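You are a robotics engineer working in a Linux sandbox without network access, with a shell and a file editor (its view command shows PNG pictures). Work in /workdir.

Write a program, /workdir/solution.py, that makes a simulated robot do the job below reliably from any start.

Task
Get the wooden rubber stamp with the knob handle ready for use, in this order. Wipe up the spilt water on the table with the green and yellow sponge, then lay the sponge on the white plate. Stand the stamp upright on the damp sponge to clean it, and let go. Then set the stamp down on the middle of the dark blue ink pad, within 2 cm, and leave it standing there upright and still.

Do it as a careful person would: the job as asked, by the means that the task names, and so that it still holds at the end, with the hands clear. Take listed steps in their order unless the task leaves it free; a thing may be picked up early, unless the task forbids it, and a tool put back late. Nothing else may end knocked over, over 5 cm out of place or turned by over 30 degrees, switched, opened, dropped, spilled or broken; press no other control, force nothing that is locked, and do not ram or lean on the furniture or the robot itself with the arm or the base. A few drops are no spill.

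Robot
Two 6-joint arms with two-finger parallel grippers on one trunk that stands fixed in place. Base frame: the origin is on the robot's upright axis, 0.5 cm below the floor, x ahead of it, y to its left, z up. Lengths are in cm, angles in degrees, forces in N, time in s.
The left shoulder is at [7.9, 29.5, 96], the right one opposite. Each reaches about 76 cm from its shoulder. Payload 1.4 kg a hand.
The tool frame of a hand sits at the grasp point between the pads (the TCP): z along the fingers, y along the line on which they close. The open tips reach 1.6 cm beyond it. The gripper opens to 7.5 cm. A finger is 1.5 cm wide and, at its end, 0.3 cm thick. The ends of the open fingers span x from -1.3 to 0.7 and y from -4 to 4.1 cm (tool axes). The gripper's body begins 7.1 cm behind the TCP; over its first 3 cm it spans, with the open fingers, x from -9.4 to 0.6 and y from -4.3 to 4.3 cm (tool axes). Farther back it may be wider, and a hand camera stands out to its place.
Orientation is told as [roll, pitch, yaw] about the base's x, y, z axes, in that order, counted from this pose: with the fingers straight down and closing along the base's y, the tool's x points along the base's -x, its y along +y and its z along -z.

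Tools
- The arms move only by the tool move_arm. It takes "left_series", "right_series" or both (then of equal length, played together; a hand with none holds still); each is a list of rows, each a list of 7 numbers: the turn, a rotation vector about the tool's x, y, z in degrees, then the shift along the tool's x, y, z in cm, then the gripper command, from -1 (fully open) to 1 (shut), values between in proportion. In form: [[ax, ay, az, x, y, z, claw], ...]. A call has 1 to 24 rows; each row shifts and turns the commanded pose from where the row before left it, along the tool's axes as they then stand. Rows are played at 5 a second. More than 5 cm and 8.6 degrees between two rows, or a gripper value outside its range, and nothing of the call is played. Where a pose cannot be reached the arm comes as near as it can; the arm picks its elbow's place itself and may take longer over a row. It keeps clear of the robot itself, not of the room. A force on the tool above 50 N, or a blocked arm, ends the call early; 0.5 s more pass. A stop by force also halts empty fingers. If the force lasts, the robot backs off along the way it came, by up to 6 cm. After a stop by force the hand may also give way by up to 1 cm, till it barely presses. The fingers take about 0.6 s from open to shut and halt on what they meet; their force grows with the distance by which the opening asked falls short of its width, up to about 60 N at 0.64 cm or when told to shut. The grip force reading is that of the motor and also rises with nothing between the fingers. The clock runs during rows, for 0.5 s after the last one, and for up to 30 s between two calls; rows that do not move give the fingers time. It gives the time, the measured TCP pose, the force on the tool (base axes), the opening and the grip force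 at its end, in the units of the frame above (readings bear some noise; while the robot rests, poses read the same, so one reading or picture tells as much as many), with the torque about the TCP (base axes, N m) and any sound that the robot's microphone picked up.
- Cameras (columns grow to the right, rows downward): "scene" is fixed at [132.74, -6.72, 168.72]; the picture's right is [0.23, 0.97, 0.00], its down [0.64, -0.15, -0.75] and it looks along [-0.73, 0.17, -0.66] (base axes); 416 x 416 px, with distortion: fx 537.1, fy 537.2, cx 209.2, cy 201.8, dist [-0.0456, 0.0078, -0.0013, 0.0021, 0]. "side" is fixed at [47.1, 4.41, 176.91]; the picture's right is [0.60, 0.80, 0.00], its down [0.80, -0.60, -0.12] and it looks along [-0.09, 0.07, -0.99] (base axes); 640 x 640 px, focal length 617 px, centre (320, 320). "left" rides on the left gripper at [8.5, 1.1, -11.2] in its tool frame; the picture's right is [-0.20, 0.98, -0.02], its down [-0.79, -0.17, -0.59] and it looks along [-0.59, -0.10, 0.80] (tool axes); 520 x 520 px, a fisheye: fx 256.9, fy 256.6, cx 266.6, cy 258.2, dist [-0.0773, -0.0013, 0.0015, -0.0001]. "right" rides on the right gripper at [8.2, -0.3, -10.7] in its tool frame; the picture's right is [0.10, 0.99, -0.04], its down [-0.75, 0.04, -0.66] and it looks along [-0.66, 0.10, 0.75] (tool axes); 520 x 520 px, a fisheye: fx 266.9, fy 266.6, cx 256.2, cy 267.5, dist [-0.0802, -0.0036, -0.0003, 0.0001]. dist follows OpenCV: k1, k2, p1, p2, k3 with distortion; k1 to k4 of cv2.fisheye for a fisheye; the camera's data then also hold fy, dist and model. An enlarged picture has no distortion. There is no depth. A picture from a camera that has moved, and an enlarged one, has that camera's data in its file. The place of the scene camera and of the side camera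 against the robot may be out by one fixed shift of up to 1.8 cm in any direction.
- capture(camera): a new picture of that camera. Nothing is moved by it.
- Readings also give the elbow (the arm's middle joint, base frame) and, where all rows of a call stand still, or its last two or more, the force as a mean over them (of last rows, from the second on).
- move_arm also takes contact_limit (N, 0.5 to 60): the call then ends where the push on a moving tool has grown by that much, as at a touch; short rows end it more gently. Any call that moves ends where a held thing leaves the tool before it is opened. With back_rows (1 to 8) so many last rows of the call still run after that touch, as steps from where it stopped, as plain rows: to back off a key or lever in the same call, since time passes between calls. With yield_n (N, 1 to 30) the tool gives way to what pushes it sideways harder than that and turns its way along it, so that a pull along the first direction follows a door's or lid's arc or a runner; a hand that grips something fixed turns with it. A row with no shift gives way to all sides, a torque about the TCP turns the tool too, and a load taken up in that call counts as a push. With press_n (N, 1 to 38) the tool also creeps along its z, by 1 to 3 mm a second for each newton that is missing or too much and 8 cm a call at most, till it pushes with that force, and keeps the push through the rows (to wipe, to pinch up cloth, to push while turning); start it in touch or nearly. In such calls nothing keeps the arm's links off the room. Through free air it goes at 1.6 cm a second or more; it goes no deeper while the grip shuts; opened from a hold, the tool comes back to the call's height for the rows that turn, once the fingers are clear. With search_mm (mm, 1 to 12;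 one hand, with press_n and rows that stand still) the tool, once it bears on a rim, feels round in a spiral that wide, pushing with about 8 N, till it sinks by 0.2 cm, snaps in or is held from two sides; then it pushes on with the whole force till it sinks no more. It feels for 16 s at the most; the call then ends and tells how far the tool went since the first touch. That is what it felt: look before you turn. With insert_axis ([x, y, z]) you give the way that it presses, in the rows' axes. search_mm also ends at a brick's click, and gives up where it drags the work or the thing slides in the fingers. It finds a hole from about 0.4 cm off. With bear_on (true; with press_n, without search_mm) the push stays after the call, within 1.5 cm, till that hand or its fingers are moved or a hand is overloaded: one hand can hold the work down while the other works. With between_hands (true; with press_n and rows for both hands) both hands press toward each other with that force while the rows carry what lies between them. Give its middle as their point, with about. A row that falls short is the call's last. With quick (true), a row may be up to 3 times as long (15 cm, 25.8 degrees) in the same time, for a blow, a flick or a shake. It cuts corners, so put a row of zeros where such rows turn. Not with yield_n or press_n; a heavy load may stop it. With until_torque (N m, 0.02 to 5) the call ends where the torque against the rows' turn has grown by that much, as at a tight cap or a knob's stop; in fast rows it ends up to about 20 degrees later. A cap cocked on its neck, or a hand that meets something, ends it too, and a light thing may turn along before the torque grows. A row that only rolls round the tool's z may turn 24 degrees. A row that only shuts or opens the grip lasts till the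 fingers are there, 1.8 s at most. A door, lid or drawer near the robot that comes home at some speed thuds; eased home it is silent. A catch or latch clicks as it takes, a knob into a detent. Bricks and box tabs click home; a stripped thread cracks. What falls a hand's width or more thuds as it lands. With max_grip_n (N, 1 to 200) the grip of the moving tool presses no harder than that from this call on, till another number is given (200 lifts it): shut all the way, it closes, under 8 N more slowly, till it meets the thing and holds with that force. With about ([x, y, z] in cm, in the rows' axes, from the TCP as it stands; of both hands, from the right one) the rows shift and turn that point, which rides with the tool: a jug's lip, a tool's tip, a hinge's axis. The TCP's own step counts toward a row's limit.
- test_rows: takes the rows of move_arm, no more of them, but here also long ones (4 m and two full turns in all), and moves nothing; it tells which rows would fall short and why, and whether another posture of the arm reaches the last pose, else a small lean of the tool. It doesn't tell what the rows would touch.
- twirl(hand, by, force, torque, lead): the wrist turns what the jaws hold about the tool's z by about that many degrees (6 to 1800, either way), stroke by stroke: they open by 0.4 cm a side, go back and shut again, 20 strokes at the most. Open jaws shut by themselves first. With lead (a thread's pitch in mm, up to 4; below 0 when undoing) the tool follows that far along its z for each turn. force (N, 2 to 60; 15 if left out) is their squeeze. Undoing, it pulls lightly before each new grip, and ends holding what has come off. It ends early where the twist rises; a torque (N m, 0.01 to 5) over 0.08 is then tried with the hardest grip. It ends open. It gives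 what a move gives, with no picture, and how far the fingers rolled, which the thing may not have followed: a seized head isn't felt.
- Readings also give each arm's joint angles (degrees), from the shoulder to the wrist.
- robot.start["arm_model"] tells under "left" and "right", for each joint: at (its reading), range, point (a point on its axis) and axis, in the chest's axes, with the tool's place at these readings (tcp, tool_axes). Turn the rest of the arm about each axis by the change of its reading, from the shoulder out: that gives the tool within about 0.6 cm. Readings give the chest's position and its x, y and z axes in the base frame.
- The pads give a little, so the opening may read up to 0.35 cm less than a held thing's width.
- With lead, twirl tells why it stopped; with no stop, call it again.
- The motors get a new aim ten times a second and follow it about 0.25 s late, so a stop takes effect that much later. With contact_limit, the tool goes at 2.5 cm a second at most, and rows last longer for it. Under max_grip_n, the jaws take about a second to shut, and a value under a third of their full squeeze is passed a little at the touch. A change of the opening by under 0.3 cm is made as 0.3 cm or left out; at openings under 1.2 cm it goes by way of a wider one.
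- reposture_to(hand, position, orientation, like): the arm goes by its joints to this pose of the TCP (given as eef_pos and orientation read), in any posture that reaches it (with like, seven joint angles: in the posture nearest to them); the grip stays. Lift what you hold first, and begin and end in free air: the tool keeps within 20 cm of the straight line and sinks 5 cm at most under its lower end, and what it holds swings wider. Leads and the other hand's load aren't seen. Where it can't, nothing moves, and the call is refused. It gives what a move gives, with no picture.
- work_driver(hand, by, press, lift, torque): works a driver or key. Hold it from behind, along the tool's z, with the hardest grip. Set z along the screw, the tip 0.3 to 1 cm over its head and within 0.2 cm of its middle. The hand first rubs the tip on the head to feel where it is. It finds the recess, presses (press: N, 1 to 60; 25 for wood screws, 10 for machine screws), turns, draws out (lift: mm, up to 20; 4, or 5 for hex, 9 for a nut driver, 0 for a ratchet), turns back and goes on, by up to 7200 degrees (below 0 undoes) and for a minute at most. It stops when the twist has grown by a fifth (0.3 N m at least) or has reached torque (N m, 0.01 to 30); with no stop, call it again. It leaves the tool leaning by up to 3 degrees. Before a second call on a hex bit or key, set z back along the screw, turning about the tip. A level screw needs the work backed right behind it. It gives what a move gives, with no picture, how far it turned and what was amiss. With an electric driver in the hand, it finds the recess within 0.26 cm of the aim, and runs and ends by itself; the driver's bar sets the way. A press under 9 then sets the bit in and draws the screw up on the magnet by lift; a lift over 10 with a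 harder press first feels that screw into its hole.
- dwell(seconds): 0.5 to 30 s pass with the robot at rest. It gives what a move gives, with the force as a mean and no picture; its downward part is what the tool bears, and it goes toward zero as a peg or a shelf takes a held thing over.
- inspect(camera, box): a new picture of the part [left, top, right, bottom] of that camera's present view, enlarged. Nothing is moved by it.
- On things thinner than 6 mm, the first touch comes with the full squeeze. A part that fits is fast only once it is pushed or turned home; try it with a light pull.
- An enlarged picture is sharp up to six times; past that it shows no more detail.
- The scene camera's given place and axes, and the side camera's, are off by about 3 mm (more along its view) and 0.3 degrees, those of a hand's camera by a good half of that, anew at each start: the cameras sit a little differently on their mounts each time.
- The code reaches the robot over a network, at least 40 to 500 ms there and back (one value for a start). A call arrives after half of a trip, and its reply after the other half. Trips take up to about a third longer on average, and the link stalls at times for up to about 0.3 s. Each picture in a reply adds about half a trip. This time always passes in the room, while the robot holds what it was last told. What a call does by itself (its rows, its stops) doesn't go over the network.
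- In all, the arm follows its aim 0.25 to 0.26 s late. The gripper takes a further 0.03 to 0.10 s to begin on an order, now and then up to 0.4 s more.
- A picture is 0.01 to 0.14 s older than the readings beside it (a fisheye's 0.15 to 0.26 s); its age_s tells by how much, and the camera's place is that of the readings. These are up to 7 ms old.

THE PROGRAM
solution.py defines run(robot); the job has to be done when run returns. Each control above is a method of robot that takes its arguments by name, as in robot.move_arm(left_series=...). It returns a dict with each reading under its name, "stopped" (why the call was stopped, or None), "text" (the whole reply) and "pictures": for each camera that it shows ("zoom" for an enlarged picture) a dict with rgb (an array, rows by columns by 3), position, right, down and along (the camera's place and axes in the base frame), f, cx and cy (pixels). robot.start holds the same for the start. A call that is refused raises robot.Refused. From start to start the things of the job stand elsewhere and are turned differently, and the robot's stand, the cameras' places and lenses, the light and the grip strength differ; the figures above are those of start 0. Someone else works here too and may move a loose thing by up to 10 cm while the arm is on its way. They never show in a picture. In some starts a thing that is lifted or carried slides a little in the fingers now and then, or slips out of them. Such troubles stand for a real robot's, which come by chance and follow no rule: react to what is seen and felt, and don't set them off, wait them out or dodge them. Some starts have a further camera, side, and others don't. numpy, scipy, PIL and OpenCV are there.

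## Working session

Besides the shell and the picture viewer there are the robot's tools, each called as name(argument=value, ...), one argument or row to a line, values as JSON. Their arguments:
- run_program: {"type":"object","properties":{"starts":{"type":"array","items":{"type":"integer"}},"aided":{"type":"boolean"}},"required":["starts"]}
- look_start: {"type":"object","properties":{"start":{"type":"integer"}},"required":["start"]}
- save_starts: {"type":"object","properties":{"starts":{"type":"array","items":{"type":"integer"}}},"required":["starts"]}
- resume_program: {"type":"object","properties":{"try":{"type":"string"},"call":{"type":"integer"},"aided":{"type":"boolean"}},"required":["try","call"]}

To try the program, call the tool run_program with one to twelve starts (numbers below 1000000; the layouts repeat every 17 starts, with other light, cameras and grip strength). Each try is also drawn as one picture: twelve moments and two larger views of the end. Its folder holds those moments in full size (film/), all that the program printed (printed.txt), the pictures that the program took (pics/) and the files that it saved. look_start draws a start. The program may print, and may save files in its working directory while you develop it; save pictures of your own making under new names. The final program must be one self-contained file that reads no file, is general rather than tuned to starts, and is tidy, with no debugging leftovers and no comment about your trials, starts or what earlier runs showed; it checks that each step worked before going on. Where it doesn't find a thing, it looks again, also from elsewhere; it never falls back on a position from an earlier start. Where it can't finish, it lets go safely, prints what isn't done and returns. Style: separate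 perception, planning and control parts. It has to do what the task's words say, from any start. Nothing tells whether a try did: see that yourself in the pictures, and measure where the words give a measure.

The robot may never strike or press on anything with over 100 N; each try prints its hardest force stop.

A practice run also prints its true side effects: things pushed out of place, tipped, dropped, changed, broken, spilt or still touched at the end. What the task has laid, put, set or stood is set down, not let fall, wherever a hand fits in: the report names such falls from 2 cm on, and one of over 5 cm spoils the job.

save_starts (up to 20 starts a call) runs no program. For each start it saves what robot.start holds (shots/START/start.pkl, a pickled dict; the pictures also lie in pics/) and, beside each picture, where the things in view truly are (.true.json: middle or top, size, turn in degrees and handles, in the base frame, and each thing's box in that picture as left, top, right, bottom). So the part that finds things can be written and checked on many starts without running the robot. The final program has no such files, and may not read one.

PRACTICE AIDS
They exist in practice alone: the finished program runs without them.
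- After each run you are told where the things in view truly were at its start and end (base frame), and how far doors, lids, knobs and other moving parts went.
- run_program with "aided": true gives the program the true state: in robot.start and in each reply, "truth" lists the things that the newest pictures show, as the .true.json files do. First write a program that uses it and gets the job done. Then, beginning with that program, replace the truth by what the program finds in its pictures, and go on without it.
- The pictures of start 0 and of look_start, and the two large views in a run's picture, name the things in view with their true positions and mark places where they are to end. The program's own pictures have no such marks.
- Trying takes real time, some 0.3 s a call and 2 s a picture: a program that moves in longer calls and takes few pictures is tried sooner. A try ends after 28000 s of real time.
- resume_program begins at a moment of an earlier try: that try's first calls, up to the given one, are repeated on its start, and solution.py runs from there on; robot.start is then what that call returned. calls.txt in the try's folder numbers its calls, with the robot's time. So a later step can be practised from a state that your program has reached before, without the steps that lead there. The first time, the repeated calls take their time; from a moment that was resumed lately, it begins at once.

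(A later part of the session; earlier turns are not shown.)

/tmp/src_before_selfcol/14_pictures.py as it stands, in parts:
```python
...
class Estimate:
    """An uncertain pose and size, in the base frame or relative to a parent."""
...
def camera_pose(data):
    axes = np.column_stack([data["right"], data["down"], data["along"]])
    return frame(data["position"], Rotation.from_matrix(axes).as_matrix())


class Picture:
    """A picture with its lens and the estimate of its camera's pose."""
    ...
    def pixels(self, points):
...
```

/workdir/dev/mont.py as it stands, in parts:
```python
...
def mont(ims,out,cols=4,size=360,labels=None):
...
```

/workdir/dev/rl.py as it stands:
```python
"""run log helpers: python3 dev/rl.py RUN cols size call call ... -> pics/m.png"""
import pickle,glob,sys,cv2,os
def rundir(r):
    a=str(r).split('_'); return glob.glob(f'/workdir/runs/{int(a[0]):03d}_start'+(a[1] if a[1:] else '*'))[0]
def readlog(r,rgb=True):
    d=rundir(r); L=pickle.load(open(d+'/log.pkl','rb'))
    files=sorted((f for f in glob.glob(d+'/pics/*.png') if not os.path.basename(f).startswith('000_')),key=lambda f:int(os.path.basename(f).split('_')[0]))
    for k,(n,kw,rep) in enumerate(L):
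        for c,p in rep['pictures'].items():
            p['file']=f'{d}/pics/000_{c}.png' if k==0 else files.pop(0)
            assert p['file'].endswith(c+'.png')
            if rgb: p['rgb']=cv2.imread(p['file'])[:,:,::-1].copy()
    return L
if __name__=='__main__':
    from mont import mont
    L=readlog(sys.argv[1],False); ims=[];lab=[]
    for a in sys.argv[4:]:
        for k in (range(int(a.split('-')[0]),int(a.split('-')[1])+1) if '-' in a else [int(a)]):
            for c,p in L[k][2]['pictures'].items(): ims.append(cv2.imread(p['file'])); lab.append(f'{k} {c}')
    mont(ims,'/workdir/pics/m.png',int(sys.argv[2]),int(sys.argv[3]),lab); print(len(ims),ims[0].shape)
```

run_program(
  starts=[134,7,1,3,10,12,14,16],
  aided=true,
)

```text
start 134: the program ran to its end; ended at 289 s after 336 calls; force stops 0; side effects: none; picture: runs/015_start134/film.png
truly, at the start (base frame, cm): sponge middle [54.9, 8.7, 76.8]; side plate middle [21.9, -6.8, 76.1], turned 20.0 degrees; rubber stamp middle [69.5, -9.0, 79.1], turned -23.0 degrees; ink pad middle [47.0, -17.4, 75.9], turned 115.0 degrees; pencil middle [47.2, -39.7, 75.5], turned -132.0 degrees; pencil middle [43.0, -42.8, 75.5], turned -131.0 degrees; bookplate card middle [25.5, -47.4, 75.2], turned -128.0 degrees
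truly, at the end (base frame, cm): sponge middle [22.2, -7.0, 77.4]; side plate middle [21.8, -6.8, 76.1], turned 20.0 degrees; rubber stamp middle [47.2, -17.5, 80.5], turned 100.0 degrees; ink pad middle [47.0, -17.4, 75.9], turned 115.0 degrees; bookplate card middle [25.5, -47.4, 75.2], turned -128.0 degrees; library book middle [-1.9, -46.1, 76.4], turned -38.0 degrees; staple strip middle [21.7, -57.8, 75.5], turned -128.0 degrees; pencil middle [43.0, -42.8, 75.5], turned -131.0 degrees; staple strip middle [20.4, -59.6, 75.5], turned -128.0 degrees; pencil middle [47.2, -39.7, 75.5], turned -132.0 degrees; pencil middle [43.9, -51.5, 75.5], turned -137.0 degrees; cockled book middle [11.8, -67.9, 76.6], turned -126.0 degrees
truly, parts that move: label printer print button slides from 0 (shut) to 3 (open) mm: -0 at the start, -0 to -0 on the way, -0 at the end; loan scanner return button slides from 0 (shut) to 3 (open) mm: -0 at the start, -0 to -0 on the way, -0 at the end; label printer lid turns from 0 (shut) to 100 (open) degrees: -0 at the start, -0 to -0 on the way, -0 at the end; air conditioner remote turbo button slides from 0 (shut) to 2 (open) mm: -0 at the start, -0 to -0 on the way, -0 at the end; air conditioner remote eco button slides from 0 (shut) to 2 (open) mm: -0 at the start, -0 to -0 on the way, -0 at the end; air conditioner remote cooler button slides from 0 (shut) to 2 (open) mm: -0 at the start, -0 to -0 on the way, -0 at the end; air conditioner remote warmer button slides from 0 (shut) to 2 (open) mm: -0 at the start, -0 to -0 on the way, -0 at the end; air conditioner remote power button slides from 0 (shut) to 2 (open) mm: -0 at the start, -0 to -0 on the way, -0 at the end
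NOSIDE 0 | Trying again: the sponge isn't where it was | Trying again: the plate isn't where it was | Trying again: the sponge has slipped | Trying again: the stamp isn't where it was | Trying again: the stamp has slipped | Trying again: the pad isn't where it was | Done

start 7: the program ran to its end; ended at 391 s after 352 calls; force stops 0; side effects: date stamp tipped; date stamp was dropped, not set down; picture: runs/015_start7/film.png
truly, at the start (base frame, cm): sponge middle [31.6, -8.0, 78.5]; side plate middle [46.3, -20.6, 77.9], turned -6.0 degrees; rubber stamp middle [29.8, 9.1, 80.8], turned 27.0 degrees; ink pad middle [52.2, 16.6, 77.6], turned 121.0 degrees
truly, at the end (base frame, cm): sponge middle [46.4, -20.6, 79.1]; side plate middle [46.3, -20.6, 77.9], turned -6.0 degrees; rubber stamp middle [44.9, 16.6, 78.4], turned 18.0 degrees; ink pad middle [52.3, 16.6, 77.6], turned 121.0 degrees; loan scanner middle [45.1, 51.8, 94.1], turned -51.0 degrees; loan scanner return button middle [56.3, 55.7, 82.6], slid to -0.0 (shut 0.0, open 0.3); loan scanner lend button middle [51.3, 62.0, 82.6], slid to -0.0 (shut 0.0, open 0.3)
truly, parts that move: loan scanner return button slides from 0 (shut) to 3 (open) mm: -0 at the start, -0 to -0 on the way, -0 at the end; loan scanner lend button slides from 0 (shut) to 3 (open) mm: -0 at the start, -0 to -0 on the way, -0 at the end; pedestal pen drawer slides from 0 (shut) to 380 (open) mm: 41.9 at the start, 41.9 to 41.9 on the way, 41.9 at the end; label printer print button slides from 0 (shut) to 3 (open) mm: -0 at the start, -0 to -0 on the way, -0 at the end; air conditioner remote turbo button slides from 0 (shut) to 2 (open) mm: -0 at the start, -0 to -0 on the way, -0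 at the end; television remote back button slides from 0 (shut) to 2 (open) mm: -0 at the start, -0 to -0 on the way, -0 at the end; pedestal bindery drawer slides from 0 (shut) to 380 (open) mm: 0 at the start, 0 to 0 on the way, 0 at the end; television remote three button slides from 0 (shut) to 2 (open) mm: -0 at the start, -0 to -0 on the way, -0 at the end
NOSIDE 0 | Trying again: the sponge has slipped | Trying again: the stamp isn't where it was | Trying again: the stamp has slipped | Trying again: no hand can take the stamp to its place | Trying again: no hand can take the stamp to its place | Trying again: no hand can take the stamp to its place | Trying again: no hand can take the stamp to its place | Trying again: no hand can take the stamp to its place | Trying again: no hand can take the stamp to its place | Trying again: no hand can take the stamp to its place | Trying again: no hand can take the stamp to its place | Trying again: no hand can take the stamp to its place | Stopped: no hand can take the stamp to its place. Not done: stand the stamp on the ink pad, check the result.

start 1: the program ran to its end; ended at 199 s after 197 calls; force stops 0; side effects: date stamp tipped; picture: runs/015_start1/film.png
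truly, at the start (base frame, cm): sponge middle [35.5, 0.1, 77.0]; side plate middle [57.6, -19.7, 76.3], turned -49.0 degrees; rubber stamp middle [42.5, 26.2, 79.3], turned 31.0 degrees; ink pad middle [66.9, 22.6, 76.0], turned 18.0 degrees
truly, at the end (base frame, cm): sponge middle [58.0, -19.6, 77.6]; side plate middle [57.6, -19.7, 76.3], turned -49.0 degrees; rubber stamp middle [51.0, -3.0, 76.8], turned 11.0 degrees; ink pad middle [66.9, 22.6, 76.0], turned 18.0 degrees
truly, parts that move: television remote back button slides from 0 (shut) to 2 (open) mm: -0 at the start, -0 to -0 on the way, -0 at the end; television remote three button slides from 0 (shut) to 2 (open) mm: -0 at the start, -0 to -0 on the way, -0 at the end; pedestal pen drawer slides from 0 (shut) to 380 (open) mm: 0 at the start, 0 to 0 on the way, 0 at the end; television remote one button slides from 0 (shut) to 2 (open) mm: -0 at the start, -0 to -0 on the way, -0 at the end; television remote two button slides from 0 (shut) to 2 (open) mm: -0 at the start, -0 to -0 on the way, -0 at the end; loan scanner return button slides from 0 (shut) to 3 (open) mm: -0 at the start, -0 to -0 on the way, -0 at the end; television remote softer button slides from 0 (shut) to 2 (open) mm: -0 at the start, -0 to -0 on the way, -0 at the end; television remote mute button slides from 0 (shut) to 2 (open) mm: -0 at the start, -0 to -0 on the way, -0 at the end
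NOSIDE 1 | Trying again: the sponge isn't where it was | Trying again: the sponge has slipped | Trying again: the plate isn't where it was | Trying again: the stamp isn't where it was | Trying again: the stamp has slipped | Trying again: no hand can take the stamp to its place | Trying again: no hand can take the stamp to its place | Trying again: no hand can take the stamp to its place | Trying again: no hand can take the stamp to its place | Trying again: no hand can take the stamp to its place | Trying again: no hand can take the stamp to its place | Trying again: no hand can take the stamp to its place | Trying again: no hand can take the stamp to its place | Stopped: no hand can take the stamp to its place. Not done: stand the stamp on the sponge, stand the stamp on

start 3: the program ran to its end; ended at 230 s after 179 calls; force stops 0; side effects: date stamp tipped; picture: runs/015_start3/film.png
truly, at the start (base frame, cm): sponge middle [37.7, 0.9, 78.0]; side plate middle [57.6, -13.3, 77.3], turned 8.0 degrees; rubber stamp middle [49.8, 28.7, 80.3], turned 63.0 degrees; ink pad middle [62.6, 11.8, 77.1], turned -86.0 degrees; pedestal pen drawer middle [43.7, 32.2, 55.1], slid to 3.67 (shut 0.0, open 38.0)
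truly, at the end (base frame, cm): sponge middle [57.8, -13.8, 78.6]; side plate middle [57.6, -13.2, 77.3], turned 8.0 degrees; rubber stamp middle [56.0, -11.5, 80.9], turned 10.0 degrees; ink pad middle [62.6, 11.8, 77.1], turned -86.0 degrees
truly, parts that move: pedestal pen drawer slides from 0 (shut) to 380 (open) mm: 36.7 at the start, 36.7 to 36.7 on the way, 36.7 at the end; television remote back button slides from 0 (shut) to 2 (open) mm: -0 at the start, -0 to -0 on the way, -0 at the end; television remote three button slides from 0 (shut) to 2 (open) mm: -0 at the start, -0 to -0 on the way, -0 at the end; television remote one button slides from 0 (shut) to 2 (open) mm: -0 at the start, -0 to -0 on the way, -0 at the end; television remote two button slides from 0 (shut) to 2 (open) mm: -0 at the start, -0 to -0 on the way, -0 at the end; loan scanner return button slides from 0 (shut) to 3 (open) mm: -0 at the start, -0 to -0 on the way, -0 at the end; air conditioner remote turbo button slides from 0 (shut) to 2 (open) mm: -0 at the start, -0 to -0 on the way, -0 at the end; television remote softer button slides from 0 (shut) to 2 (open) mm: -0 at the start, -0 to -0 on the way, -0 at the end
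NOSIDE 1 | Trying again: the sponge has slipped | Trying again: the plate isn't where it was | Trying again: the stamp has slipped | Trying again: no hand can take the stamp to its place | Trying again: no hand can take the stamp to its place | Trying again: no hand can take the stamp to its place | Trying again: no hand can take the stamp to its place | Trying again: no hand can take the stamp to its place | Trying again: no hand can take the stamp to its place | Trying again: no hand can take the stamp to its place | Trying again: no hand can take the stamp to its place | Trying again: no hand can take the stamp to its place | Stopped: no hand can take the stamp to its place. Not done: stand the stamp on the sponge, stand the stamp on

start 10: the program ran to its end; ended at 327 s after 303 calls; force stops 0; side effects: none; picture: runs/015_start10/film.png
truly, at the start (base frame, cm): sponge middle [37.1, 5.7, 77.6]; side plate middle [49.3, -19.9, 76.9], turned 148.0 degrees; rubber stamp middle [41.7, 18.4, 79.9], turned 23.0 degrees; ink pad middle [57.9, 15.7, 76.7], turned -66.0 degrees
truly, at the end (base frame, cm): sponge middle [49.8, -19.9, 78.2]; side plate middle [49.4, -19.9, 76.9], turned 148.0 degrees; rubber stamp middle [57.8, 15.9, 81.3], turned -39.0 degrees; ink pad middle [57.9, 15.7, 76.7], turned -66.0 degrees
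truly, parts that move: television remote three button slides from 0 (shut) to 2 (open) mm: -0 at the start, -0 to -0 on the way, -0 at the end; television remote back button slides from 0 (shut) to 2 (open) mm: -0 at the start, -0 to -0 on the way, -0 at the end; loan scanner return button slides from 0 (shut) to 3 (open) mm: -0 at the start, -0 to -0 on the way, -0 at the end; television remote one button slides from 0 (shut) to 2 (open) mm: -0 at the start, -0 to -0 on the way, -0 at the end; television remote two button slides from 0 (shut) to 2 (open) mm: -0 at the start, -0 to -0 on the way, -0 at the end; air conditioner remote turbo button slides from 0 (shut) to 2 (open) mm: -0 at the start, -0 to -0 on the way, -0 at the end; label printer print button slides from 0 (shut) to 3 (open) mm: -0 at the start, -0 to -0 on the way, -0 at the end; label printer lid turns from 0 (shut) to 100 (open) degrees: -0 at the start, -0 to -0 on the way, -0 at the end
NOSIDE 1 | Trying again: the sponge isn't where it was | Trying again: the sponge has slipped | Trying again: the stamp isn't where it was | Trying again: the stamp has slipped | Done

start 12: the program ran to its end; ended at 288 s after 249 calls; force stops 0; side effects: date stamp tipped; date stamp was dropped, not set down; picture: runs/015_start12/film.png
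truly, at the start (base frame, cm): sponge middle [27.4, 7.8, 78.3]; side plate middle [57.5, -11.9, 77.6], turned -133.0 degrees; rubber stamp middle [42.5, 28.1, 80.6], turned 50.0 degrees; ink pad middle [55.6, 30.2, 77.4], turned 32.0 degrees; loan scanner middle [41.7, 59.2, 93.9], turned -43.0 degrees; loan scanner return button middle [52.2, 64.7, 82.4], slid to -0.0 (shut 0.0, open 0.3); television remote three button middle [60.3, 56.6, 79.2], slid to -0.0 (shut 0.0, open 0.2); television remote back button middle [62.1, 55.1, 79.2], slid to -0.0 (shut 0.0, open 0.2)
truly, at the end (base frame, cm): sponge middle [57.8, -11.8, 78.9]; side plate middle [57.5, -12.0, 77.6], turned -133.0 degrees; rubber stamp middle [56.3, -4.0, 79.3], turned -2.0 degrees; ink pad middle [55.6, 30.2, 77.4], turned 32.0 degrees
truly, parts that move: loan scanner return button slides from 0 (shut) to 3 (open) mm: -0 at the start, -0 to -0 on the way, -0 at the end; television remote three button slides from 0 (shut) to 2 (open) mm: -0 at the start, -0 to -0 on the way, -0 at the end; television remote back button slides from 0 (shut) to 2 (open) mm: -0 at the start, -0 to -0 on the way, -0 at the end; pedestal pen drawer slides from 0 (shut) to 380 (open) mm: 65.8 at the start, 65.8 to 65.8 on the way, 65.8 at the end; air conditioner remote turbo button slides from 0 (shut) to 2 (open) mm: -0 at the start, -0 to -0 on the way, -0 at the end; television remote two button slides from 0 (shut) to 2 (open) mm: -0 at the start, -0 to -0 on the way, -0 at the end; television remote one button slides from 0 (shut) to 2 (open) mm: -0 at the start, -0 to -0 on the way, -0 at the end; air conditioner remote cooler button slides from 0 (shut) to 2 (open) mm: -0 at the start, -0 to -0 on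 the way, -0 at the end
NOSIDE 1 | Trying again: the sponge isn't where it was | Trying again: the sponge has slipped | Trying again: the plate isn't where it was | Trying again: the stamp has slipped | Trying again: no hand can take the stamp to its place | Trying again: no hand can take the stamp to its place | Trying again: no hand can take the stamp to its place | Trying again: no hand can take the stamp to its place | Trying again: no hand can take the stamp to its place | Trying again: no hand can take the stamp to its place | Trying again: no hand can take the stamp to its place | Trying again: no hand can take the stamp to its place | Trying again: no hand can take the stamp to its place | Stopped: no hand can take the stamp to its place. Not done: stand the stamp on the ink pad, check the result.

start 14: the program ran to its end; ended at 295 s after 323 calls; force stops 0; side effects: ink pad was pushed out of place; sponge was let fall 3 cm into its place; picture: runs/015_start14/film.png
truly, at the start (base frame, cm): sponge middle [43.6, -1.9, 77.9]; side plate middle [52.9, -17.2, 77.2], turned 41.0 degrees; rubber stamp middle [50.7, 6.4, 80.2], turned 28.0 degrees; ink pad middle [54.4, 15.4, 77.0], turned -44.0 degrees; television remote back button middle [61.2, 49.2, 78.8], slid to -0.0 (shut 0.0, open 0.2); television remote three button middle [59.6, 50.8, 78.8], slid to -0.0 (shut 0.0, open 0.2)
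truly, at the end (base frame, cm): sponge middle [52.7, -16.3, 78.5]; side plate middle [52.7, -17.3, 77.2], turned 41.0 degrees; rubber stamp middle [40.0, 1.8, 81.6], turned 17.0 degrees; ink pad middle [39.2, 4.1, 77.0], turned -23.0 degrees; loan scanner middle [41.9, 56.3, 93.5], turned -45.0 degrees
truly, parts that move: television remote back button slides from 0 (shut) to 2 (open) mm: -0 at the start, -0 to -0 on the way, -0 at the end; television remote three button slides from 0 (shut) to 2 (open) mm: -0 at the start, -0 to -0 on the way, -0 at the end; pedestal pen drawer slides from 0 (shut) to 380 (open) mm: 36.3 at the start, 36.3 to 36.3 on the way, 36.3 at the end; television remote one button slides from 0 (shut) to 2 (open) mm: -0 at the start, -0 to -0 on the way, -0 at the end; loan scanner return button slides from 0 (shut) to 3 (open) mm: -0 at the start, -0 to -0 on the way, -0 at the end; television remote two button slides from 0 (shut) to 2 (open) mm: -0 at the start, -0 to -0 on the way, -0 at the end; loan scanner lend button slides from 0 (shut) to 3 (open) mm: -0 at the start, -0 to -0 on the way, -0 at the end; television remote softer button slides from 0 (shut) to 2 (open) mm: -0 at the start, -0 to -0 on the way, -0 at the end
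NOSIDE 0 | Trying again: the sponge isn't where it was | Trying again: the sponge has slipped | Trying again: the pad isn't where it was | Trying again: the pad isn't where it was | Trying again: the pad isn't where it was | Trying again: the pad isn't where it was | Trying again: the pad isn't where it was | Trying again: the pad isn't where it was | Trying again: the left hand is held up | Trying again: the left hand is held up | Trying again: the left hand is held up | Trying again: the left hand is held up | Stopped: the left hand is held up. Not done: stand the stamp on the ink pad, check the result.

start 16: the program ran to its end; ended at 314 s after 338 calls; force stops 0; side effects: none; picture: runs/015_start16/film.png
truly, at the start (base frame, cm): sponge middle [37.5, 8.7, 78.1]; side plate middle [51.2, -10.2, 77.4], turned 38.0 degrees; rubber stamp middle [51.6, 25.6, 80.4], turned 33.0 degrees; ink pad middle [63.5, 17.4, 77.1], turned -154.0 degrees
truly, at the end (base frame, cm): sponge middle [51.3, -10.2, 78.7]; side plate middle [51.2, -10.2, 77.4], turned 38.0 degrees; rubber stamp middle [63.7, 17.4, 81.8], turned 160.0 degrees; ink pad middle [63.5, 17.4, 77.1], turned -154.0 degrees; loan scanner middle [45.5, 55.8, 93.7], turned -42.0 degrees
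truly, parts that move: pedestal pen drawer slides from 0 (shut) to 380 (open) mm: 50.4 at the start, 50.4 to 50.4 on the way, 50.4 at the end; television remote three button slides from 0 (shut) to 2 (open) mm: -0 at the start, -0 to -0 on the way, -0 at the end; television remote back button slides from 0 (shut) to 2 (open) mm: -0 at the start, -0 to -0 on the way, -0 at the end; television remote one button slides from 0 (shut) to 2 (open) mm: -0 at the start, -0 to -0 on the way, -0 at the end; television remote two button slides from 0 (shut) to 2 (open) mm: -0 at the start, -0 to -0 on the way, -0 at the end; television remote softer button slides from 0 (shut) to 2 (open) mm: -0 at the start, -0 to -0 on the way, -0 at the end; loan scanner return button slides from 0 (shut) to 3 (open) mm: -0 at the start, -0 to -0 on the way, -0 at the end; loan scanner lend button slides from 0 (shut) to 3 (open) mm: -0 at the start, -0 to -0 on the way, -0 at the end
NOSIDE 0 | Trying again: the sponge has slipped | Trying again: the plate isn't where it was | Trying again: the stamp has slipped | Trying again: the pad isn't where it was | Done
```

```bash
cd /workdir && python3 dev/scan.py 015; grep -n DROPTEST runs/015_start14/debug.txt; n=$(grep -n "DROPTEST stamp" runs/015_start14/debug.txt | cut -d: -f1); sed -n "$((n-6)),$((n+32))p" runs/015_start14/debug.txt | cut -c1-230
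```

```text
015_start1 1 lookcpu 16 stops 2 DROP +r DROP - +r W0/1.00 DROP - DROP +r DROP - statilt121@167 staMOVED1.6@173 statilt122@173 statilt123@177 statilt124@181 statilt124@185 statilt124@189 statilt124@193 statilt124@197
015_start10 1 lookcpu 20 stops 1 DROP +r DROP - +l W0/1.00 DROP - +r - DROP +r - +l DROP DROP - statilt90@254 +l sta*tilt88@276 - staMOVED1.0@298
015_start12 1 lookcpu 19 stops 4 DROP +r DROP - +r spo*tilt10@92 W0/1.00 DROP - +l - +l DROP DROP - statilt85@215
015_start134 0 lookcpu 26 stops 2 DROP +l W0/1.00 DROP DROP - +r - DROP +r DROP - +r - +r DROP -
015_start14 0 lookcpu 41 stops 1 DROP +r W0/1.00 DROP - +r - +l DROP sta*?191 sta*?196 sta*?203 sta*?208 sta*?215 sta*?220 sta*?227 sta*?232 sta*?239 sta*?244 sta*?251 sta*?256 sta*?263 sta*?270 sta*?277 sta*?284 sta*?291 sta*?298 sta*?305 sta*?315 -
015_start16 0 lookcpu 25 stops 2 +r DROP - +r W0/1.00 DROP - +l DROP - statilt105@206 +r sta*tilt104@235 - +l DROP -
015_start3 1 lookcpu 22 stops 2 +r DROP - +r W0/1.00 DROP - +l DROP - statilt71@144 statilt72@155 statilt72@159 statilt72@163 statilt72@167 statilt72@171 statilt72@175 statilt72@179
015_start7 0 lookcpu 28 stops 3 +l DROP - +l W0/1.00 - +r - DROP +r - +l DROP DROP - statilt90@310
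6:DROPTEST move sponge [-3.71  6.97  0.  ]
39:DROPTEST sponge row 0 of 3
90:DROPTEST stamp row 17 of 21
175 t171 l _spy_take>take>creep><genexpr> n3 p[ 52.13 -17.59  88.94] e[0.35 0.27 0.7 ] T54 F[-9.9, 10.3, -0.8] o7.51 g0.0 
176 t172 l _spy_take>take>creep><genexpr> n4 p[ 52.24 -17.78  87.73] e[0.23 0.39 0.43] T54 F[-4.9, 3.9, 0.6] o7.51 g0.0 
177 t173 l _spy_take>take>creep><genexpr> n2 p[ 52.36 -17.86  87.77] e[0.19 0.4  0.36] T55 F[-9.7, 10.0, 0.4] o7.51 g0.0 
178 t176 l _spy_take>take>grip n6 p[ 52.42 -17.92  87.77] e[0.25 0.34 0.36] T55 F[-5.21, 5.46, 0.41] o2.78 g57.3 
179 t177 l _spy_take>take>lift>raise_aim n5 p[ 52.43 -17.82  90.51] e[ 0.26  0.44 -0.81] T55 F[-1.8, 2.7, -2.6] o2.78 g57.1 
   look 184: pla 0.96 | pad 0.94 | spo 0.96 | sta* 0.90 [-0.1  0.  -0.1] z6.3 tilt 2/2 cpu 0.6
DROPTEST stamp row 17 of 21
186 t185 l _spy_sd>set_down>carry>travel><genexpr> n21 p[55.48 14.13 87.32] e[ 0.24 -0.04 -0.36] T55 F[2.9, -1.1, 1.0] o2.58 g57.1 
   look 191: pla 0.87 | pad 0.77 [0.1 0.1 0. ] z0.0 tilt 0/0 | spo 0.72 | sta* UNSEEN 0.08 [-0.4  0.1  2.7] z4.1 tilt 0/1 cpu 1.8
Trying again: the pad isn't where it was
   look 196: pla 0.90 | pad 0.68 | spo 0.77 | sta* UNSEEN 0.06 [-0.4  0.1  2.7] z4.1 tilt 0/1 cpu 1.3
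198 t193 l _spy_sd>set_down>carry>travel><genexpr> n5 p[55.99 19.22 87.24] e[ 0.59 -0.26  0.23] T54 F[4.5, -1.9, 0.6] o2.58 g56.8 
   look 203: pla 0.91 | pad 0.74 [0. 0. 0.] z0.0 tilt 0/0 | spo 0.76 | sta* UNSEEN 0.09 [-0.6 -0.1  2.8] z4.2 tilt 1/1 cpu 1.6
Trying again: the pad isn't where it was
   look 208: pla 0.93 | pad 0.78 | spo 0.82 | sta* UNSEEN 0.10 [-0.6 -0.1  2.8] z4.2 tilt 1/1 cpu 1.3
210 t201 l _spy_sd>set_down>carry>travel><genexpr> n5 p[56.15 24.31 87.2 ] e[ 0.75 -0.14  0.39] T54 F[4.7, -0.9, -0.3] o2.58 g57.0 
   look 215: pla 0.96 | pad 0.71 [-0. -0.  0.] z0.0 tilt 0/0 | spo 0.87 | sta* UNSEEN 0.06 [-0.7 -0.2  2.9] z4.2 tilt 1/2 cpu 1.7
Trying again: the pad isn't where it was
   look 220: pla 0.96 | pad 0.71 | spo 0.91 | sta* UNSEEN 0.05 [-0.7 -0.4  2.9] z4.2 tilt 1/2 cpu 1.1
222 t209 l _spy_sd>set_down>carry>travel><genexpr> n5 p[55.67 29.34 87.17] e[ 0.67 -0.03  0.4 ] T54 F[0.7, 0.5, -0.2] o2.58 g57.1 
   look 227: pla 0.95 | pad 0.74 [-0.1 -0.1  0. ] z0.0 tilt 0/0 | spo 0.85 | sta* UNSEEN 0.05 [-0.6 -0.2  2.8] z4.2 tilt 1/2 cpu 1.6
Trying again: the pad isn't where it was
   look 232: pla 0.97 | pad 0.79 | spo 0.90 | sta* UNSEEN 0.04 [-0.6 -0.2  2.8] z4.2 tilt 1/2 cpu 1.1
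234 t216 l _spy_sd>set_down>carry>travel><genexpr> n5 p[55.05 34.14 87.16] e[0.93 0.07 0.4 ] T54 F[4.3, -1.0, 0.8] o2.58 g57.1 
   look 239: pla 0.96 | pad 0.69 [-0.2  0.   0. ] z0.0 tilt 0/0 | spo 0.88 | sta* UNSEEN 0.07 [-0.6 -0.2  2.9] z4.3 tilt 1/2 cpu 1.7
Trying again: the pad isn't where it was
   look 244: pla 0.97 | pad 0.68 | spo 0.92 | sta* UNSEEN 0.05 [-0.6 -0.3  2.9] z4.3 tilt 1/2 cpu 1.3
246 t224 l _spy_sd>set_down>carry>travel><genexpr> n5 p[53.8  38.63 87.16] e[0.76 0.06 0.44] T54 F[5.4, 0.0, 0.2] o2.58 g57.3 
   look 251: pla 0.95 | pad 0.60 [-0.1 -0.1  0. ] z0.0 tilt 0/0 | spo 0.89 | sta* UNSEEN 0.07 [-0.5 -0.2  2.8] z4.2 tilt 1/2 cpu 2.2
Trying again: the pad isn't where it was
   look 256: pla 0.97 | pad 0.63 | spo 0.92 | sta* UNSEEN 0.05 [-0.5 -0.2  2.8] z4.2 tilt 1/1 cpu 1.5
258 t233 l _spy_sd>set_down>carry>travel><genexpr> n5 p[52.54 42.37 87.22] e[ 0.92 -0.11  0.43] T54 F[4.9, 1.3, 0.4] o2.58 g57.0 
   look 263: pla 0.95 | pad 0.71 | spo 0.87 | sta* UNSEEN 0.07 [-0.3 -0.1  2.7] z4.1 tilt 1/1 cpu 1.4
264 t237 l _spy_sd>set_down>move><genexpr> n4 p[52.56 42.61 87.15] e[ 1.08 -0.01  1.58] T54 F[2.0, 0.4, 2.7] o2.58 g56.4 
265 t239 l _spy_sd>set_down>creep><genexpr> n6 p[52.66 42.85 87.09] e[2.2  0.25 3.2 ] T52 F[1.6, 0.7, 5.3] o2.58 g57.0 
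Trying again: the left hand is held up
   look 270: pla 0.97 | pad 0.76 [-0.  -0.1  0. ] z0.0 tilt 0/0 | spo 0.90 | sta* UNSEEN 0.06 [-0.4 -0.2  2.7] z4.0 tilt 4/4 cpu 1.2
272 t244 l _spy_sd>set_down>carry>travel><genexpr> n3 p[52.26 43.12 87.09] e[ 0.25 -0.    0.38] T54 F[-0.7, 0.1, 0.3] o2.58 g56.9 
   look 277: pla 0.95 | pad 0.74 | spo 0.88 | sta* UNSEEN 0.07 [-0.2 -0.1  2.7] z4.1 tilt 0/0 cpu 1.1
```

View /workdir/runs/015_start14/film.png

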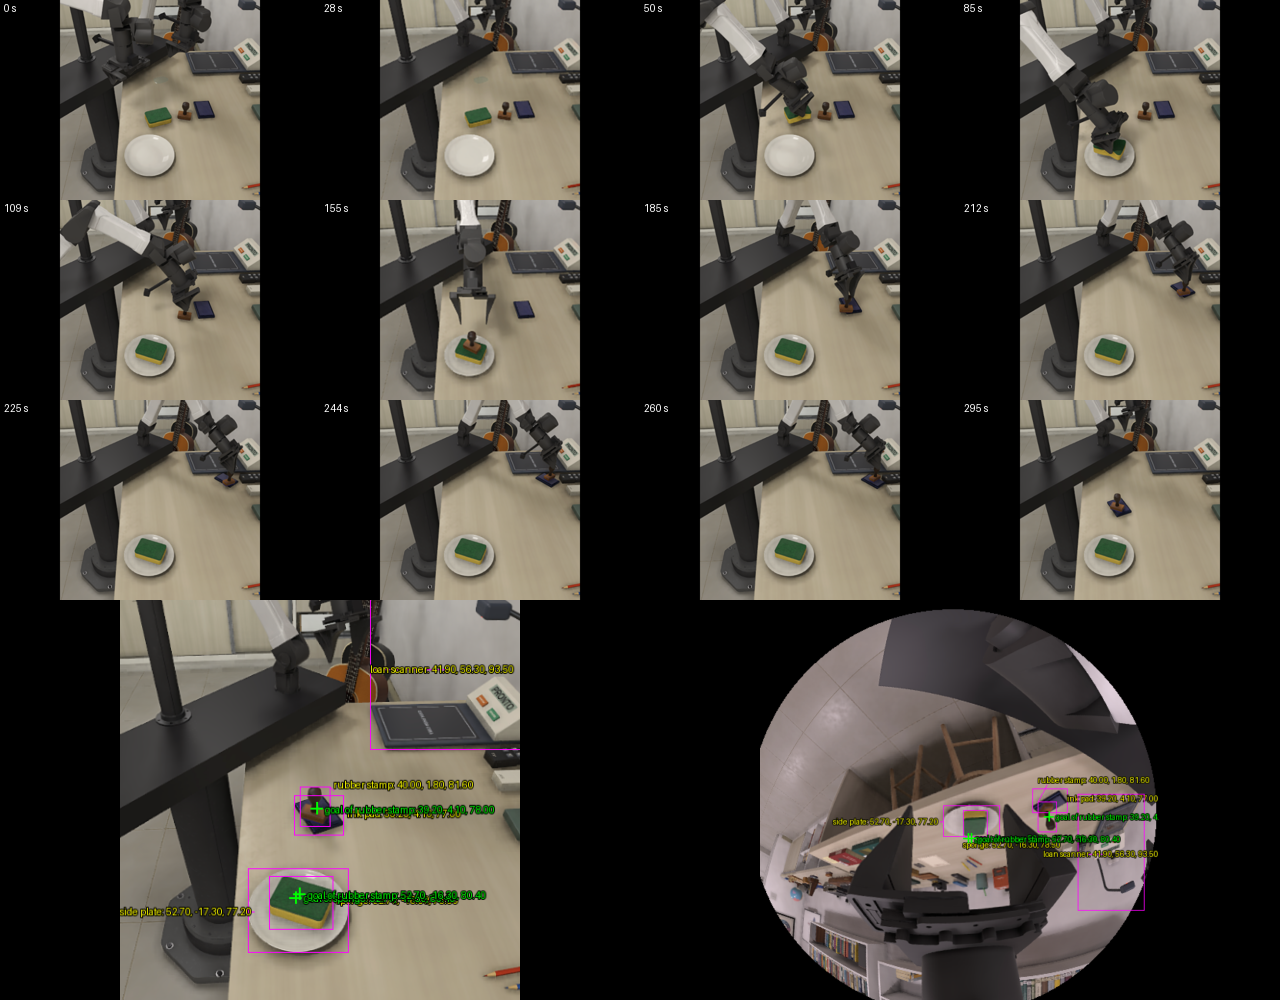

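```bash
cd /workdir && n=$(grep -n "Trying" runs/010_start106/debug.txt | head -1| cut -d: -f1); sed -n "$((n-6)),$((n+6))p" runs/010_start106/debug.txt | cut -c1-200; for r in 1 3 7 12; do echo == $r; n=$(grep -n "DROPTEST stamp" runs/015_start$r/debug.txt | cut -d: -f1); sed -n "$((n-1)),$((n+8))p" runs/015_start$r/debug.txt | cut -c1-200; done; ls runs/015_start1 runs/015_start1/film; cat dev/mont.py; cat dev/replay.py
```

```text
154 t132 l take>creep><genexpr> n4 p[55.04 30.52 83.34] e[ 0.05 -0.02  0.6 ] T18 F[-1.7, -0.6, 1.5] o7.51 g0.0 
155 t133 l take>creep><genexpr> n5 p[55.19 30.55 81.92] e[-0.03  0.01  0.55] T18 F[-5.2, -0.1, 1.7] o7.51 g0.0 
156 t134 l take>creep><genexpr> n4 p[55.58 30.52 80.89] e[0.16 0.09 0.7 ] T18 F[-0.9, 0.0, 0.0] o7.51 g0.1 
157 t136 l take>creep><genexpr> n2 p[55.4  30.51 80.53] e[0.14 0.11 0.6 ] T18 F[1.0, -0.4, 1.7] o7.51 g0.0 
158 t138 l take>grip n6 p[55.42 30.5  80.39] e[0.16 0.1  0.46] T18 F[-3.01, 0.29, 1.15] o2.81 g53.0 
159 t140 l take>lift>raise_aim n5 p[54.69 30.54 82.57] e[-0.57  0.14 -1.32] T18 F[0.2, 0.0, -3.1] o2.92 g0.2 
Trying again: the stamp isn't in the fingers
160 t142 l recover>let_go>grip n6 p[54.89 30.55 83.08] e[-0.37  0.15 -0.81] T18 F[4.67, -0.21, -1.93] o7.51 g0.2 
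161 t144 l recover>let_go>move><genexpr> n8 p[53.82 30.65 88.96] e[-0.31  0.06 -1.06] T17 F[3.1, -0.5, -2.9] o7.51 g0.0 
   look 165: pla 0.92 | pad 0.94 | spo 0.85 | sta 0.95 [54.6 30.5 79.6] z0.0 tilt 0/ cpu 0.6
166 t149 l find>clear>park>travel><genexpr> n15 p[20.26 33.2  99.58] e[ 0.14  0.03 -0.02] T19 F[-1.0, -0.9, -1.1] o7.51 g0.2 
167 t153 l take>travel><genexpr> n15 p[53.79 30.73 87.78] e[-0.1   0.14  0.24] T18 F[-9.1, 0.3, -1.2] o7.51 g0.0 
   look 172: pla 0.87 | pad 0.91 | spo 0.79 | sta 0.94 cpu 0.7
== 1
160 t167 r _spy_sd>set_down>carry>travel><genexpr> n16 p[49.76  3.13 83.73] e[-0.46  0.1  -1.19] T57 F[3.6, 3.4, -2.5] o2.85 g53.4 
DROPTEST stamp row 0 of 16
161 t171 r _spy_sd>set_down>carry>travel><genexpr> n16 p[ 58.1  -19.36  88.18] e[-0.14  0.11 -0.55] T59 F[2.7, 2.0, -2.6] o0.0 g36.4 
Trying again: the stamp has slipped
163 t174 r recover>let_go>grip n6 p[ 58.1  -19.36  88.17] e[-0.14  0.11 -0.56] T59 F[1.21, 0.62, -1.14] o7.5 g0.1 
164 t176 r recover>let_go>move><genexpr> n8 p[ 55.79 -19.74  94.49] e[ 0.17  0.12 -0.29] T58 F[2.7, 0.1, -1.0] o7.5 g0.0 
   look 167: pla 0.76 | pad 0.82 | spo 0.79 | sta 0.75 [-0.  0.  0.] z-1.5 tilt 121/90 cpu 1.1
169 t181 r find>clear>park>travel><genexpr> n16 p[ 21.63 -32.17 100.28] e[-0.09 -0.03 -0.28] T26 F[-0.5, 3.8, -4.6] o7.5 g0.0 
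Trying again: no hand can take the stamp to its place
   look 173: pla 0.84 | pad 0.89 | spo 0.79 | sta 0.85 [ 0.6 -0.3  1.4] z-0.1 tilt 122/90 cpu 0.6
== 3
137 t176 l _spy_sd>set_down>carry>travel><genexpr> n15 p[53.62  7.38 85.34] e[-0.02  0.6   0.19] T61 F[-4.2, 2.9, 1.4] o2.79 g56.3 
DROPTEST stamp row 11 of 15
138 t180 l _spy_sd>set_down>carry>travel><genexpr> n15 p[ 58.27 -13.55  89.34] e[0.44 0.71 0.61] T62 F[-6.9, 6.3, 0.0] o0.0 g43.6 
Trying again: the stamp has slipped
140 t185 l recover>let_go>grip n6 p[ 58.37 -13.56  89.33] e[0.54 0.7  0.6 ] T62 F[2.72, -1.92, 0.39] o7.5 g0.0 
141 t187 l recover>let_go>move><genexpr> n8 p[ 56.83 -11.84  95.01] e[ 0.43  0.1  -0.84] T62 F[6.0, -5.0, 0.3] o7.5 g0.1 
   look 144: pla 0.87 | pad 0.00 | spo 0.83 [ 0. -0. -0.] z0.6 tilt 0/ | sta 0.80 [-0.1  0.   0.1] z0.6 tilt 71/72 cpu 3.2
146 t195 l find>clear>park>travel><genexpr> n13 p[39.23 10.45 97.42] e[ 0.34 -0.16  0.17] T42 F[-1.0, -0.4, -1.5] o7.5 g0.2 
147 t198 l find>clear>park>travel><genexpr> n13 p[20.83 33.25 99.5 ] e[-0.04  0.22  0.06] T23 F[1.1, -1.8, -0.5] o7.5 g0.0 
Trying again: no hand can take the stamp to its place
== 7
302 t337 l _spy_sd>set_down>carry>travel><genexpr> n16 p[47.09 -0.47 86.41] e[-0.07 -0.1  -0.6 ] T55 F[3.0, -3.4, -2.6] o2.82 g50.2 
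DROPTEST stamp row 6 of 16
303 t341 l _spy_sd>set_down>carry>travel><genexpr> n16 p[48.98 23.52 88.51] e[ 0.16 -0.17  0.15] T56 F[-0.1, -0.5, -1.8] o0.0 g37.1 
Trying again: the stamp has slipped
305 t345 l recover>let_go>grip n6 p[48.99 23.51 88.54] e[ 0.17 -0.18  0.18] T56 F[2.65, -0.71, -1.21] o7.49 g0.0 
306 t347 l recover>let_go>move><genexpr> n8 p[46.81 23.82 94.9 ] e[ 0.07 -0.1  -0.3 ] T55 F[-2.1, -1.0, -3.5] o7.49 g0.1 
   look 310: pla 0.88 | pad 0.83 | spo 0.91 | sta 0.91 [ 0.  -0.1 -0. ] z-0.1 tilt 90/90 cpu 1.3
312 t354 l find>clear>park>travel><genexpr> n12 p[ 22.99  33.21 100.48] e[ 0.12 -0.07 -0.07] T27 F[-0.8, -0.4, -2.7] o7.49 g0.1 
Trying again: no hand can take the stamp to its place
   look 317: pla 0.84 | pad 0.80 | spo 0.81 | sta 0.91 cpu 0.8
== 12
DROPTEST move pad [3.13 1.23 0.  ]
DROPTEST stamp row 3 of 15
209 t250 l _spy_sd>set_down>carry>travel><genexpr> n15 p[59.08  9.2  84.98] e[ 0.3   0.13 -0.44] T60 F[2.7, -2.5, -1.3] o0.0 g41.7 
Trying again: the stamp has slipped
211 t253 l recover>let_go>grip n6 p[59.05  9.2  84.89] e[ 0.27  0.13 -0.53] T60 F[-0.84, -0.18, -0.34] o7.5 g0.1 
212 t256 l recover>let_go>move><genexpr> n8 p[57.35 10.3  91.37] e[ 0.69  0.09 -0.01] T59 F[3.4, -1.7, -0.8] o7.5 g0.0 
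   look 215: pla 0.87 | pad 0.85 | spo 0.89 | sta 0.86 [ 0.1 -0.1  0. ] z0.4 tilt 85/87 cpu 2.1
217 t263 l find>clear>park>travel><genexpr> n18 p[20.79 32.73 99.53] e[ 0.32  0.   -0.09] T22 F[0.1, -2.5, -2.8] o7.5 g0.1 
Trying again: no hand can take the stamp to its place
   look 221: pla 0.86 | pad 0.92 | spo 0.86 | sta 0.94 cpu 0.4
runs/015_start1:
calls.txt
debug.txt
film
film.png
log.pkl
pics
printed.txt
solution.py

runs/015_start1/film:
00_0s.png
01_13s.png
02_35s.png
03_53s.png
04_68s.png
05_97s.png
06_105s.png
07_130s.png
08_151s.png
09_176s.png
10_196s.png
11_199s.png
import sys,cv2,numpy as np
def mont(ims,out,cols=4,size=360,labels=None):
    t=[]
    for i,im in enumerate(ims):
        s=size/max(im.shape[:2]); im=cv2.resize(im,None,fx=s,fy=s,interpolation=cv2.INTER_AREA if s<1 else cv2.INTER_CUBIC)
        c=np.zeros((size,size,3),np.uint8); c[:im.shape[0],:im.shape[1]]=im[:size,:size]
        if labels: cv2.putText(c,str(labels[i]),(3,14),0,0.45,(0,0,255),1)
        t.append(c)
    while len(t)%cols: t.append(np.zeros_like(t[0]))
    cv2.imwrite(out,np.vstack([np.hstack(t[i:i+cols]) for i in range(0,len(t),cols)]))
if __name__=='__main__':
    fs=sys.argv[4:]
    mont([cv2.imread(f) for f in fs],sys.argv[1],int(sys.argv[2]),int(sys.argv[3]),[f.replace('runs/','').replace('shots/','').replace('pics/','').replace('.png','') for f in fs])
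"""Replays a run's log through the run's own solution.py (or current src with --new), calling hook(job,pictures,callno) after each look."""
import sys,numpy as np,cv2,glob
from rl import *
from mont import mont
class Done(Exception): pass
class Replay:
    class Refused(Exception): pass
    def __init__(s,L,upto=None): s.L=L; s.k=0; s.start=L[0][2]; s.upto=upto or len(L)-1
    def __getattr__(s,name):
        def call(**kw):
            if s.k>=s.upto: raise Done
            s.k+=1; n,k,rep=s.L[s.k]
            if n!=name or k.get('camera')!=kw.get('camera') or set(k)!=set(kw): print('DIVERGED at',s.k,n,name); raise Done
            return rep
        return call
def replay(r,hook,upto=None,new=False):
    src=''.join(open(f).read() for f in sorted(glob.glob('/workdir/src/*.py'))) if new else open(rundir(r)+'/solution.py').read().split('# ---- DEBUG TAIL')[0]
    G={}; exec(compile(src,'sol','exec'),G); R=Replay(readlog(r),upto); look=G['Job'].look
    def spy(self,*a,**k):
        out=look(self,*a,**k); hook(G,self,out,R.k); return out
    G['Job'].look=spy
    try: G['run'](R)
    except Done: pass
```

```bash
cd /workdir/dev && cat > t23.py <<'E'
from lib import *
from rl import *
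ims=[];lab=[]
for r,k in (('15_1',171),('15_3',153),('15_7',314),('15_12',219),('15_10',258),('15_16',210)):
    L=readlog(r,False)
    while L[k][0]!='capture' or 'scene' not in L[k][2]['pictures']: k+=1
    d=dict(L[k][2]['pictures']['scene']); im=cv2.imread(d['file']); d['rgb']=im; p=Picture(d,Estimate(camera_pose(d)))
    o=[o for o in L[k][2]['truth'] if o['name']=='rubber stamp'][0]; print(r,k,o)
    u,v=p.pixels(np.array(o['centre'])).astype(int); ims.append(im[v-45:v+45,u-45:u+45]); lab.append(r)
mont(ims,'/workdir/pics/m.png',3,400,lab)
E
python3 t23.py; cat t20.py t14.py
```

```text
15_1 171 {'name': 'rubber stamp', 'centre': [51.0, -3.0, 76.8], 'size': [5.4, 3.0, 7.9], 'yaw': 11.0, 'tilt': 90, 'foot_top_z': [75.3, 78.3]}
15_3 153 {'name': 'rubber stamp', 'centre': [56.0, -11.5, 80.9], 'size': [5.4, 3.0, 7.9], 'yaw': 10.0, 'tilt': 72, 'foot_top_z': [76.8, 85.1]}
15_7 314 {'name': 'rubber stamp', 'centre': [44.9, 16.6, 78.4], 'size': [5.4, 3.0, 7.9], 'yaw': 18.0, 'tilt': 90, 'foot_top_z': [76.9, 79.9]}
15_12 219 {'name': 'rubber stamp', 'centre': [56.3, -4.0, 79.3], 'size': [5.4, 3.0, 7.9], 'yaw': -2.0, 'tilt': 87, 'foot_top_z': [77.2, 81.3]}
15_10 259 {'name': 'rubber stamp', 'centre': [54.1, -1.5, 77.5], 'size': [5.4, 3.0, 7.9], 'yaw': -2.0, 'tilt': 90, 'foot_top_z': [76.0, 79.0]}
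15_16 211 {'name': 'rubber stamp', 'centre': [40.4, 9.8, 78.6], 'size': [5.4, 3.0, 7.9], 'yaw': -159.0, 'tilt': 105, 'foot_top_z': [75.0, 82.2]}
"""old vs new update on logged looks"""
import sys,numpy as np,io,contextlib,copy,glob
from replay import *
import lib
from multiprocessing import Pool
np.set_printoptions(precision=2,suppress=True,linewidth=200)
def f(r):
    out=[]
    src=open(rundir(r)+'/solution.py').read().split('# ---- DEBUG TAIL')[0]
    G={}; exec(compile(src,'sol','exec'),G); R=Replay(readlog(r)); upd=G['World'].update
    def spy(W,pics):
        W.cover={}; W2,P2=copy.deepcopy((W,pics)); W2.__class__=lib.World
        for a in W2.arms.values(): a.__class__=lib.Arm
        for p in P2: p.__class__=lib.Picture
        before={n:t.centre for n,t in W.things.items()}; sure={n:t.sure for n,t in W.things.items()}
        upd(W,pics); W2.update(P2)
        for n,t in W.things.items():
            t2=W2.things[n]; E=W.fit(pics,[t],[],(.3,)); E2=W2.fit(P2,[t2],[],(.3,))
            if sum(e.expected for e in E)>50 and sure[n]: out.append((r,R.k,n+'*'*bool(t.parent),G['agreement'](E),lib.agreement(E2),np.linalg.norm(t.centre-before[n]),np.linalg.norm(t2.centre-before[n])))
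    G['World'].update=spy
    with contextlib.redirect_stdout(io.StringIO()):
        try: G['run'](R)
        except Done: pass
    return out
if __name__=='__main__':
    A=sum(Pool(2).map(f,sys.argv[1:]),[])
    for n in sorted({a[2] for a in A}):
        X=np.array([a[3:] for a in A if a[2]==n]); print(n,len(X),X.mean(0).round(3),'low',(X[:,:2]<.65).sum(0),'jumps',(X[:,2:]>.3).sum(0))
    for a in A:
        if abs(a[3]-a[4])>.12 or abs(a[5]-a[6])>.35: print(a[:3],np.array(a[3:]))
import sys,numpy as np
from replay import *
import lib
np.set_printoptions(precision=2,suppress=True,linewidth=200)
ims=[];lab=[]
def hook(G,job,pics,k):
    W=job.world
    if k<int(sys.argv[2]): return
    print('look',k,[(a.side,a.error) for a in W.arms.values() if any(p.camera is a.camera for p in pics)])
    EE=[]
    for n,t in W.things.items():
        E=W.fit(pics,[t],[],(0.3,)); EE+=E
        print('   ',n,t.sure,t.place,round(t.scale,3),' '.join(f'{e.matched()}/{len(e.points)}/{e.expected}' for e in E))
    if str(k) in sys.argv[4:]:
        for p in pics[-2:]: ims.append(lib.overlay(p,EE)); lab.append(k)
replay(sys.argv[1],hook,int(sys.argv[3]))
if ims: mont(ims,'/workdir/pics/m.png',2,750,lab)
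```

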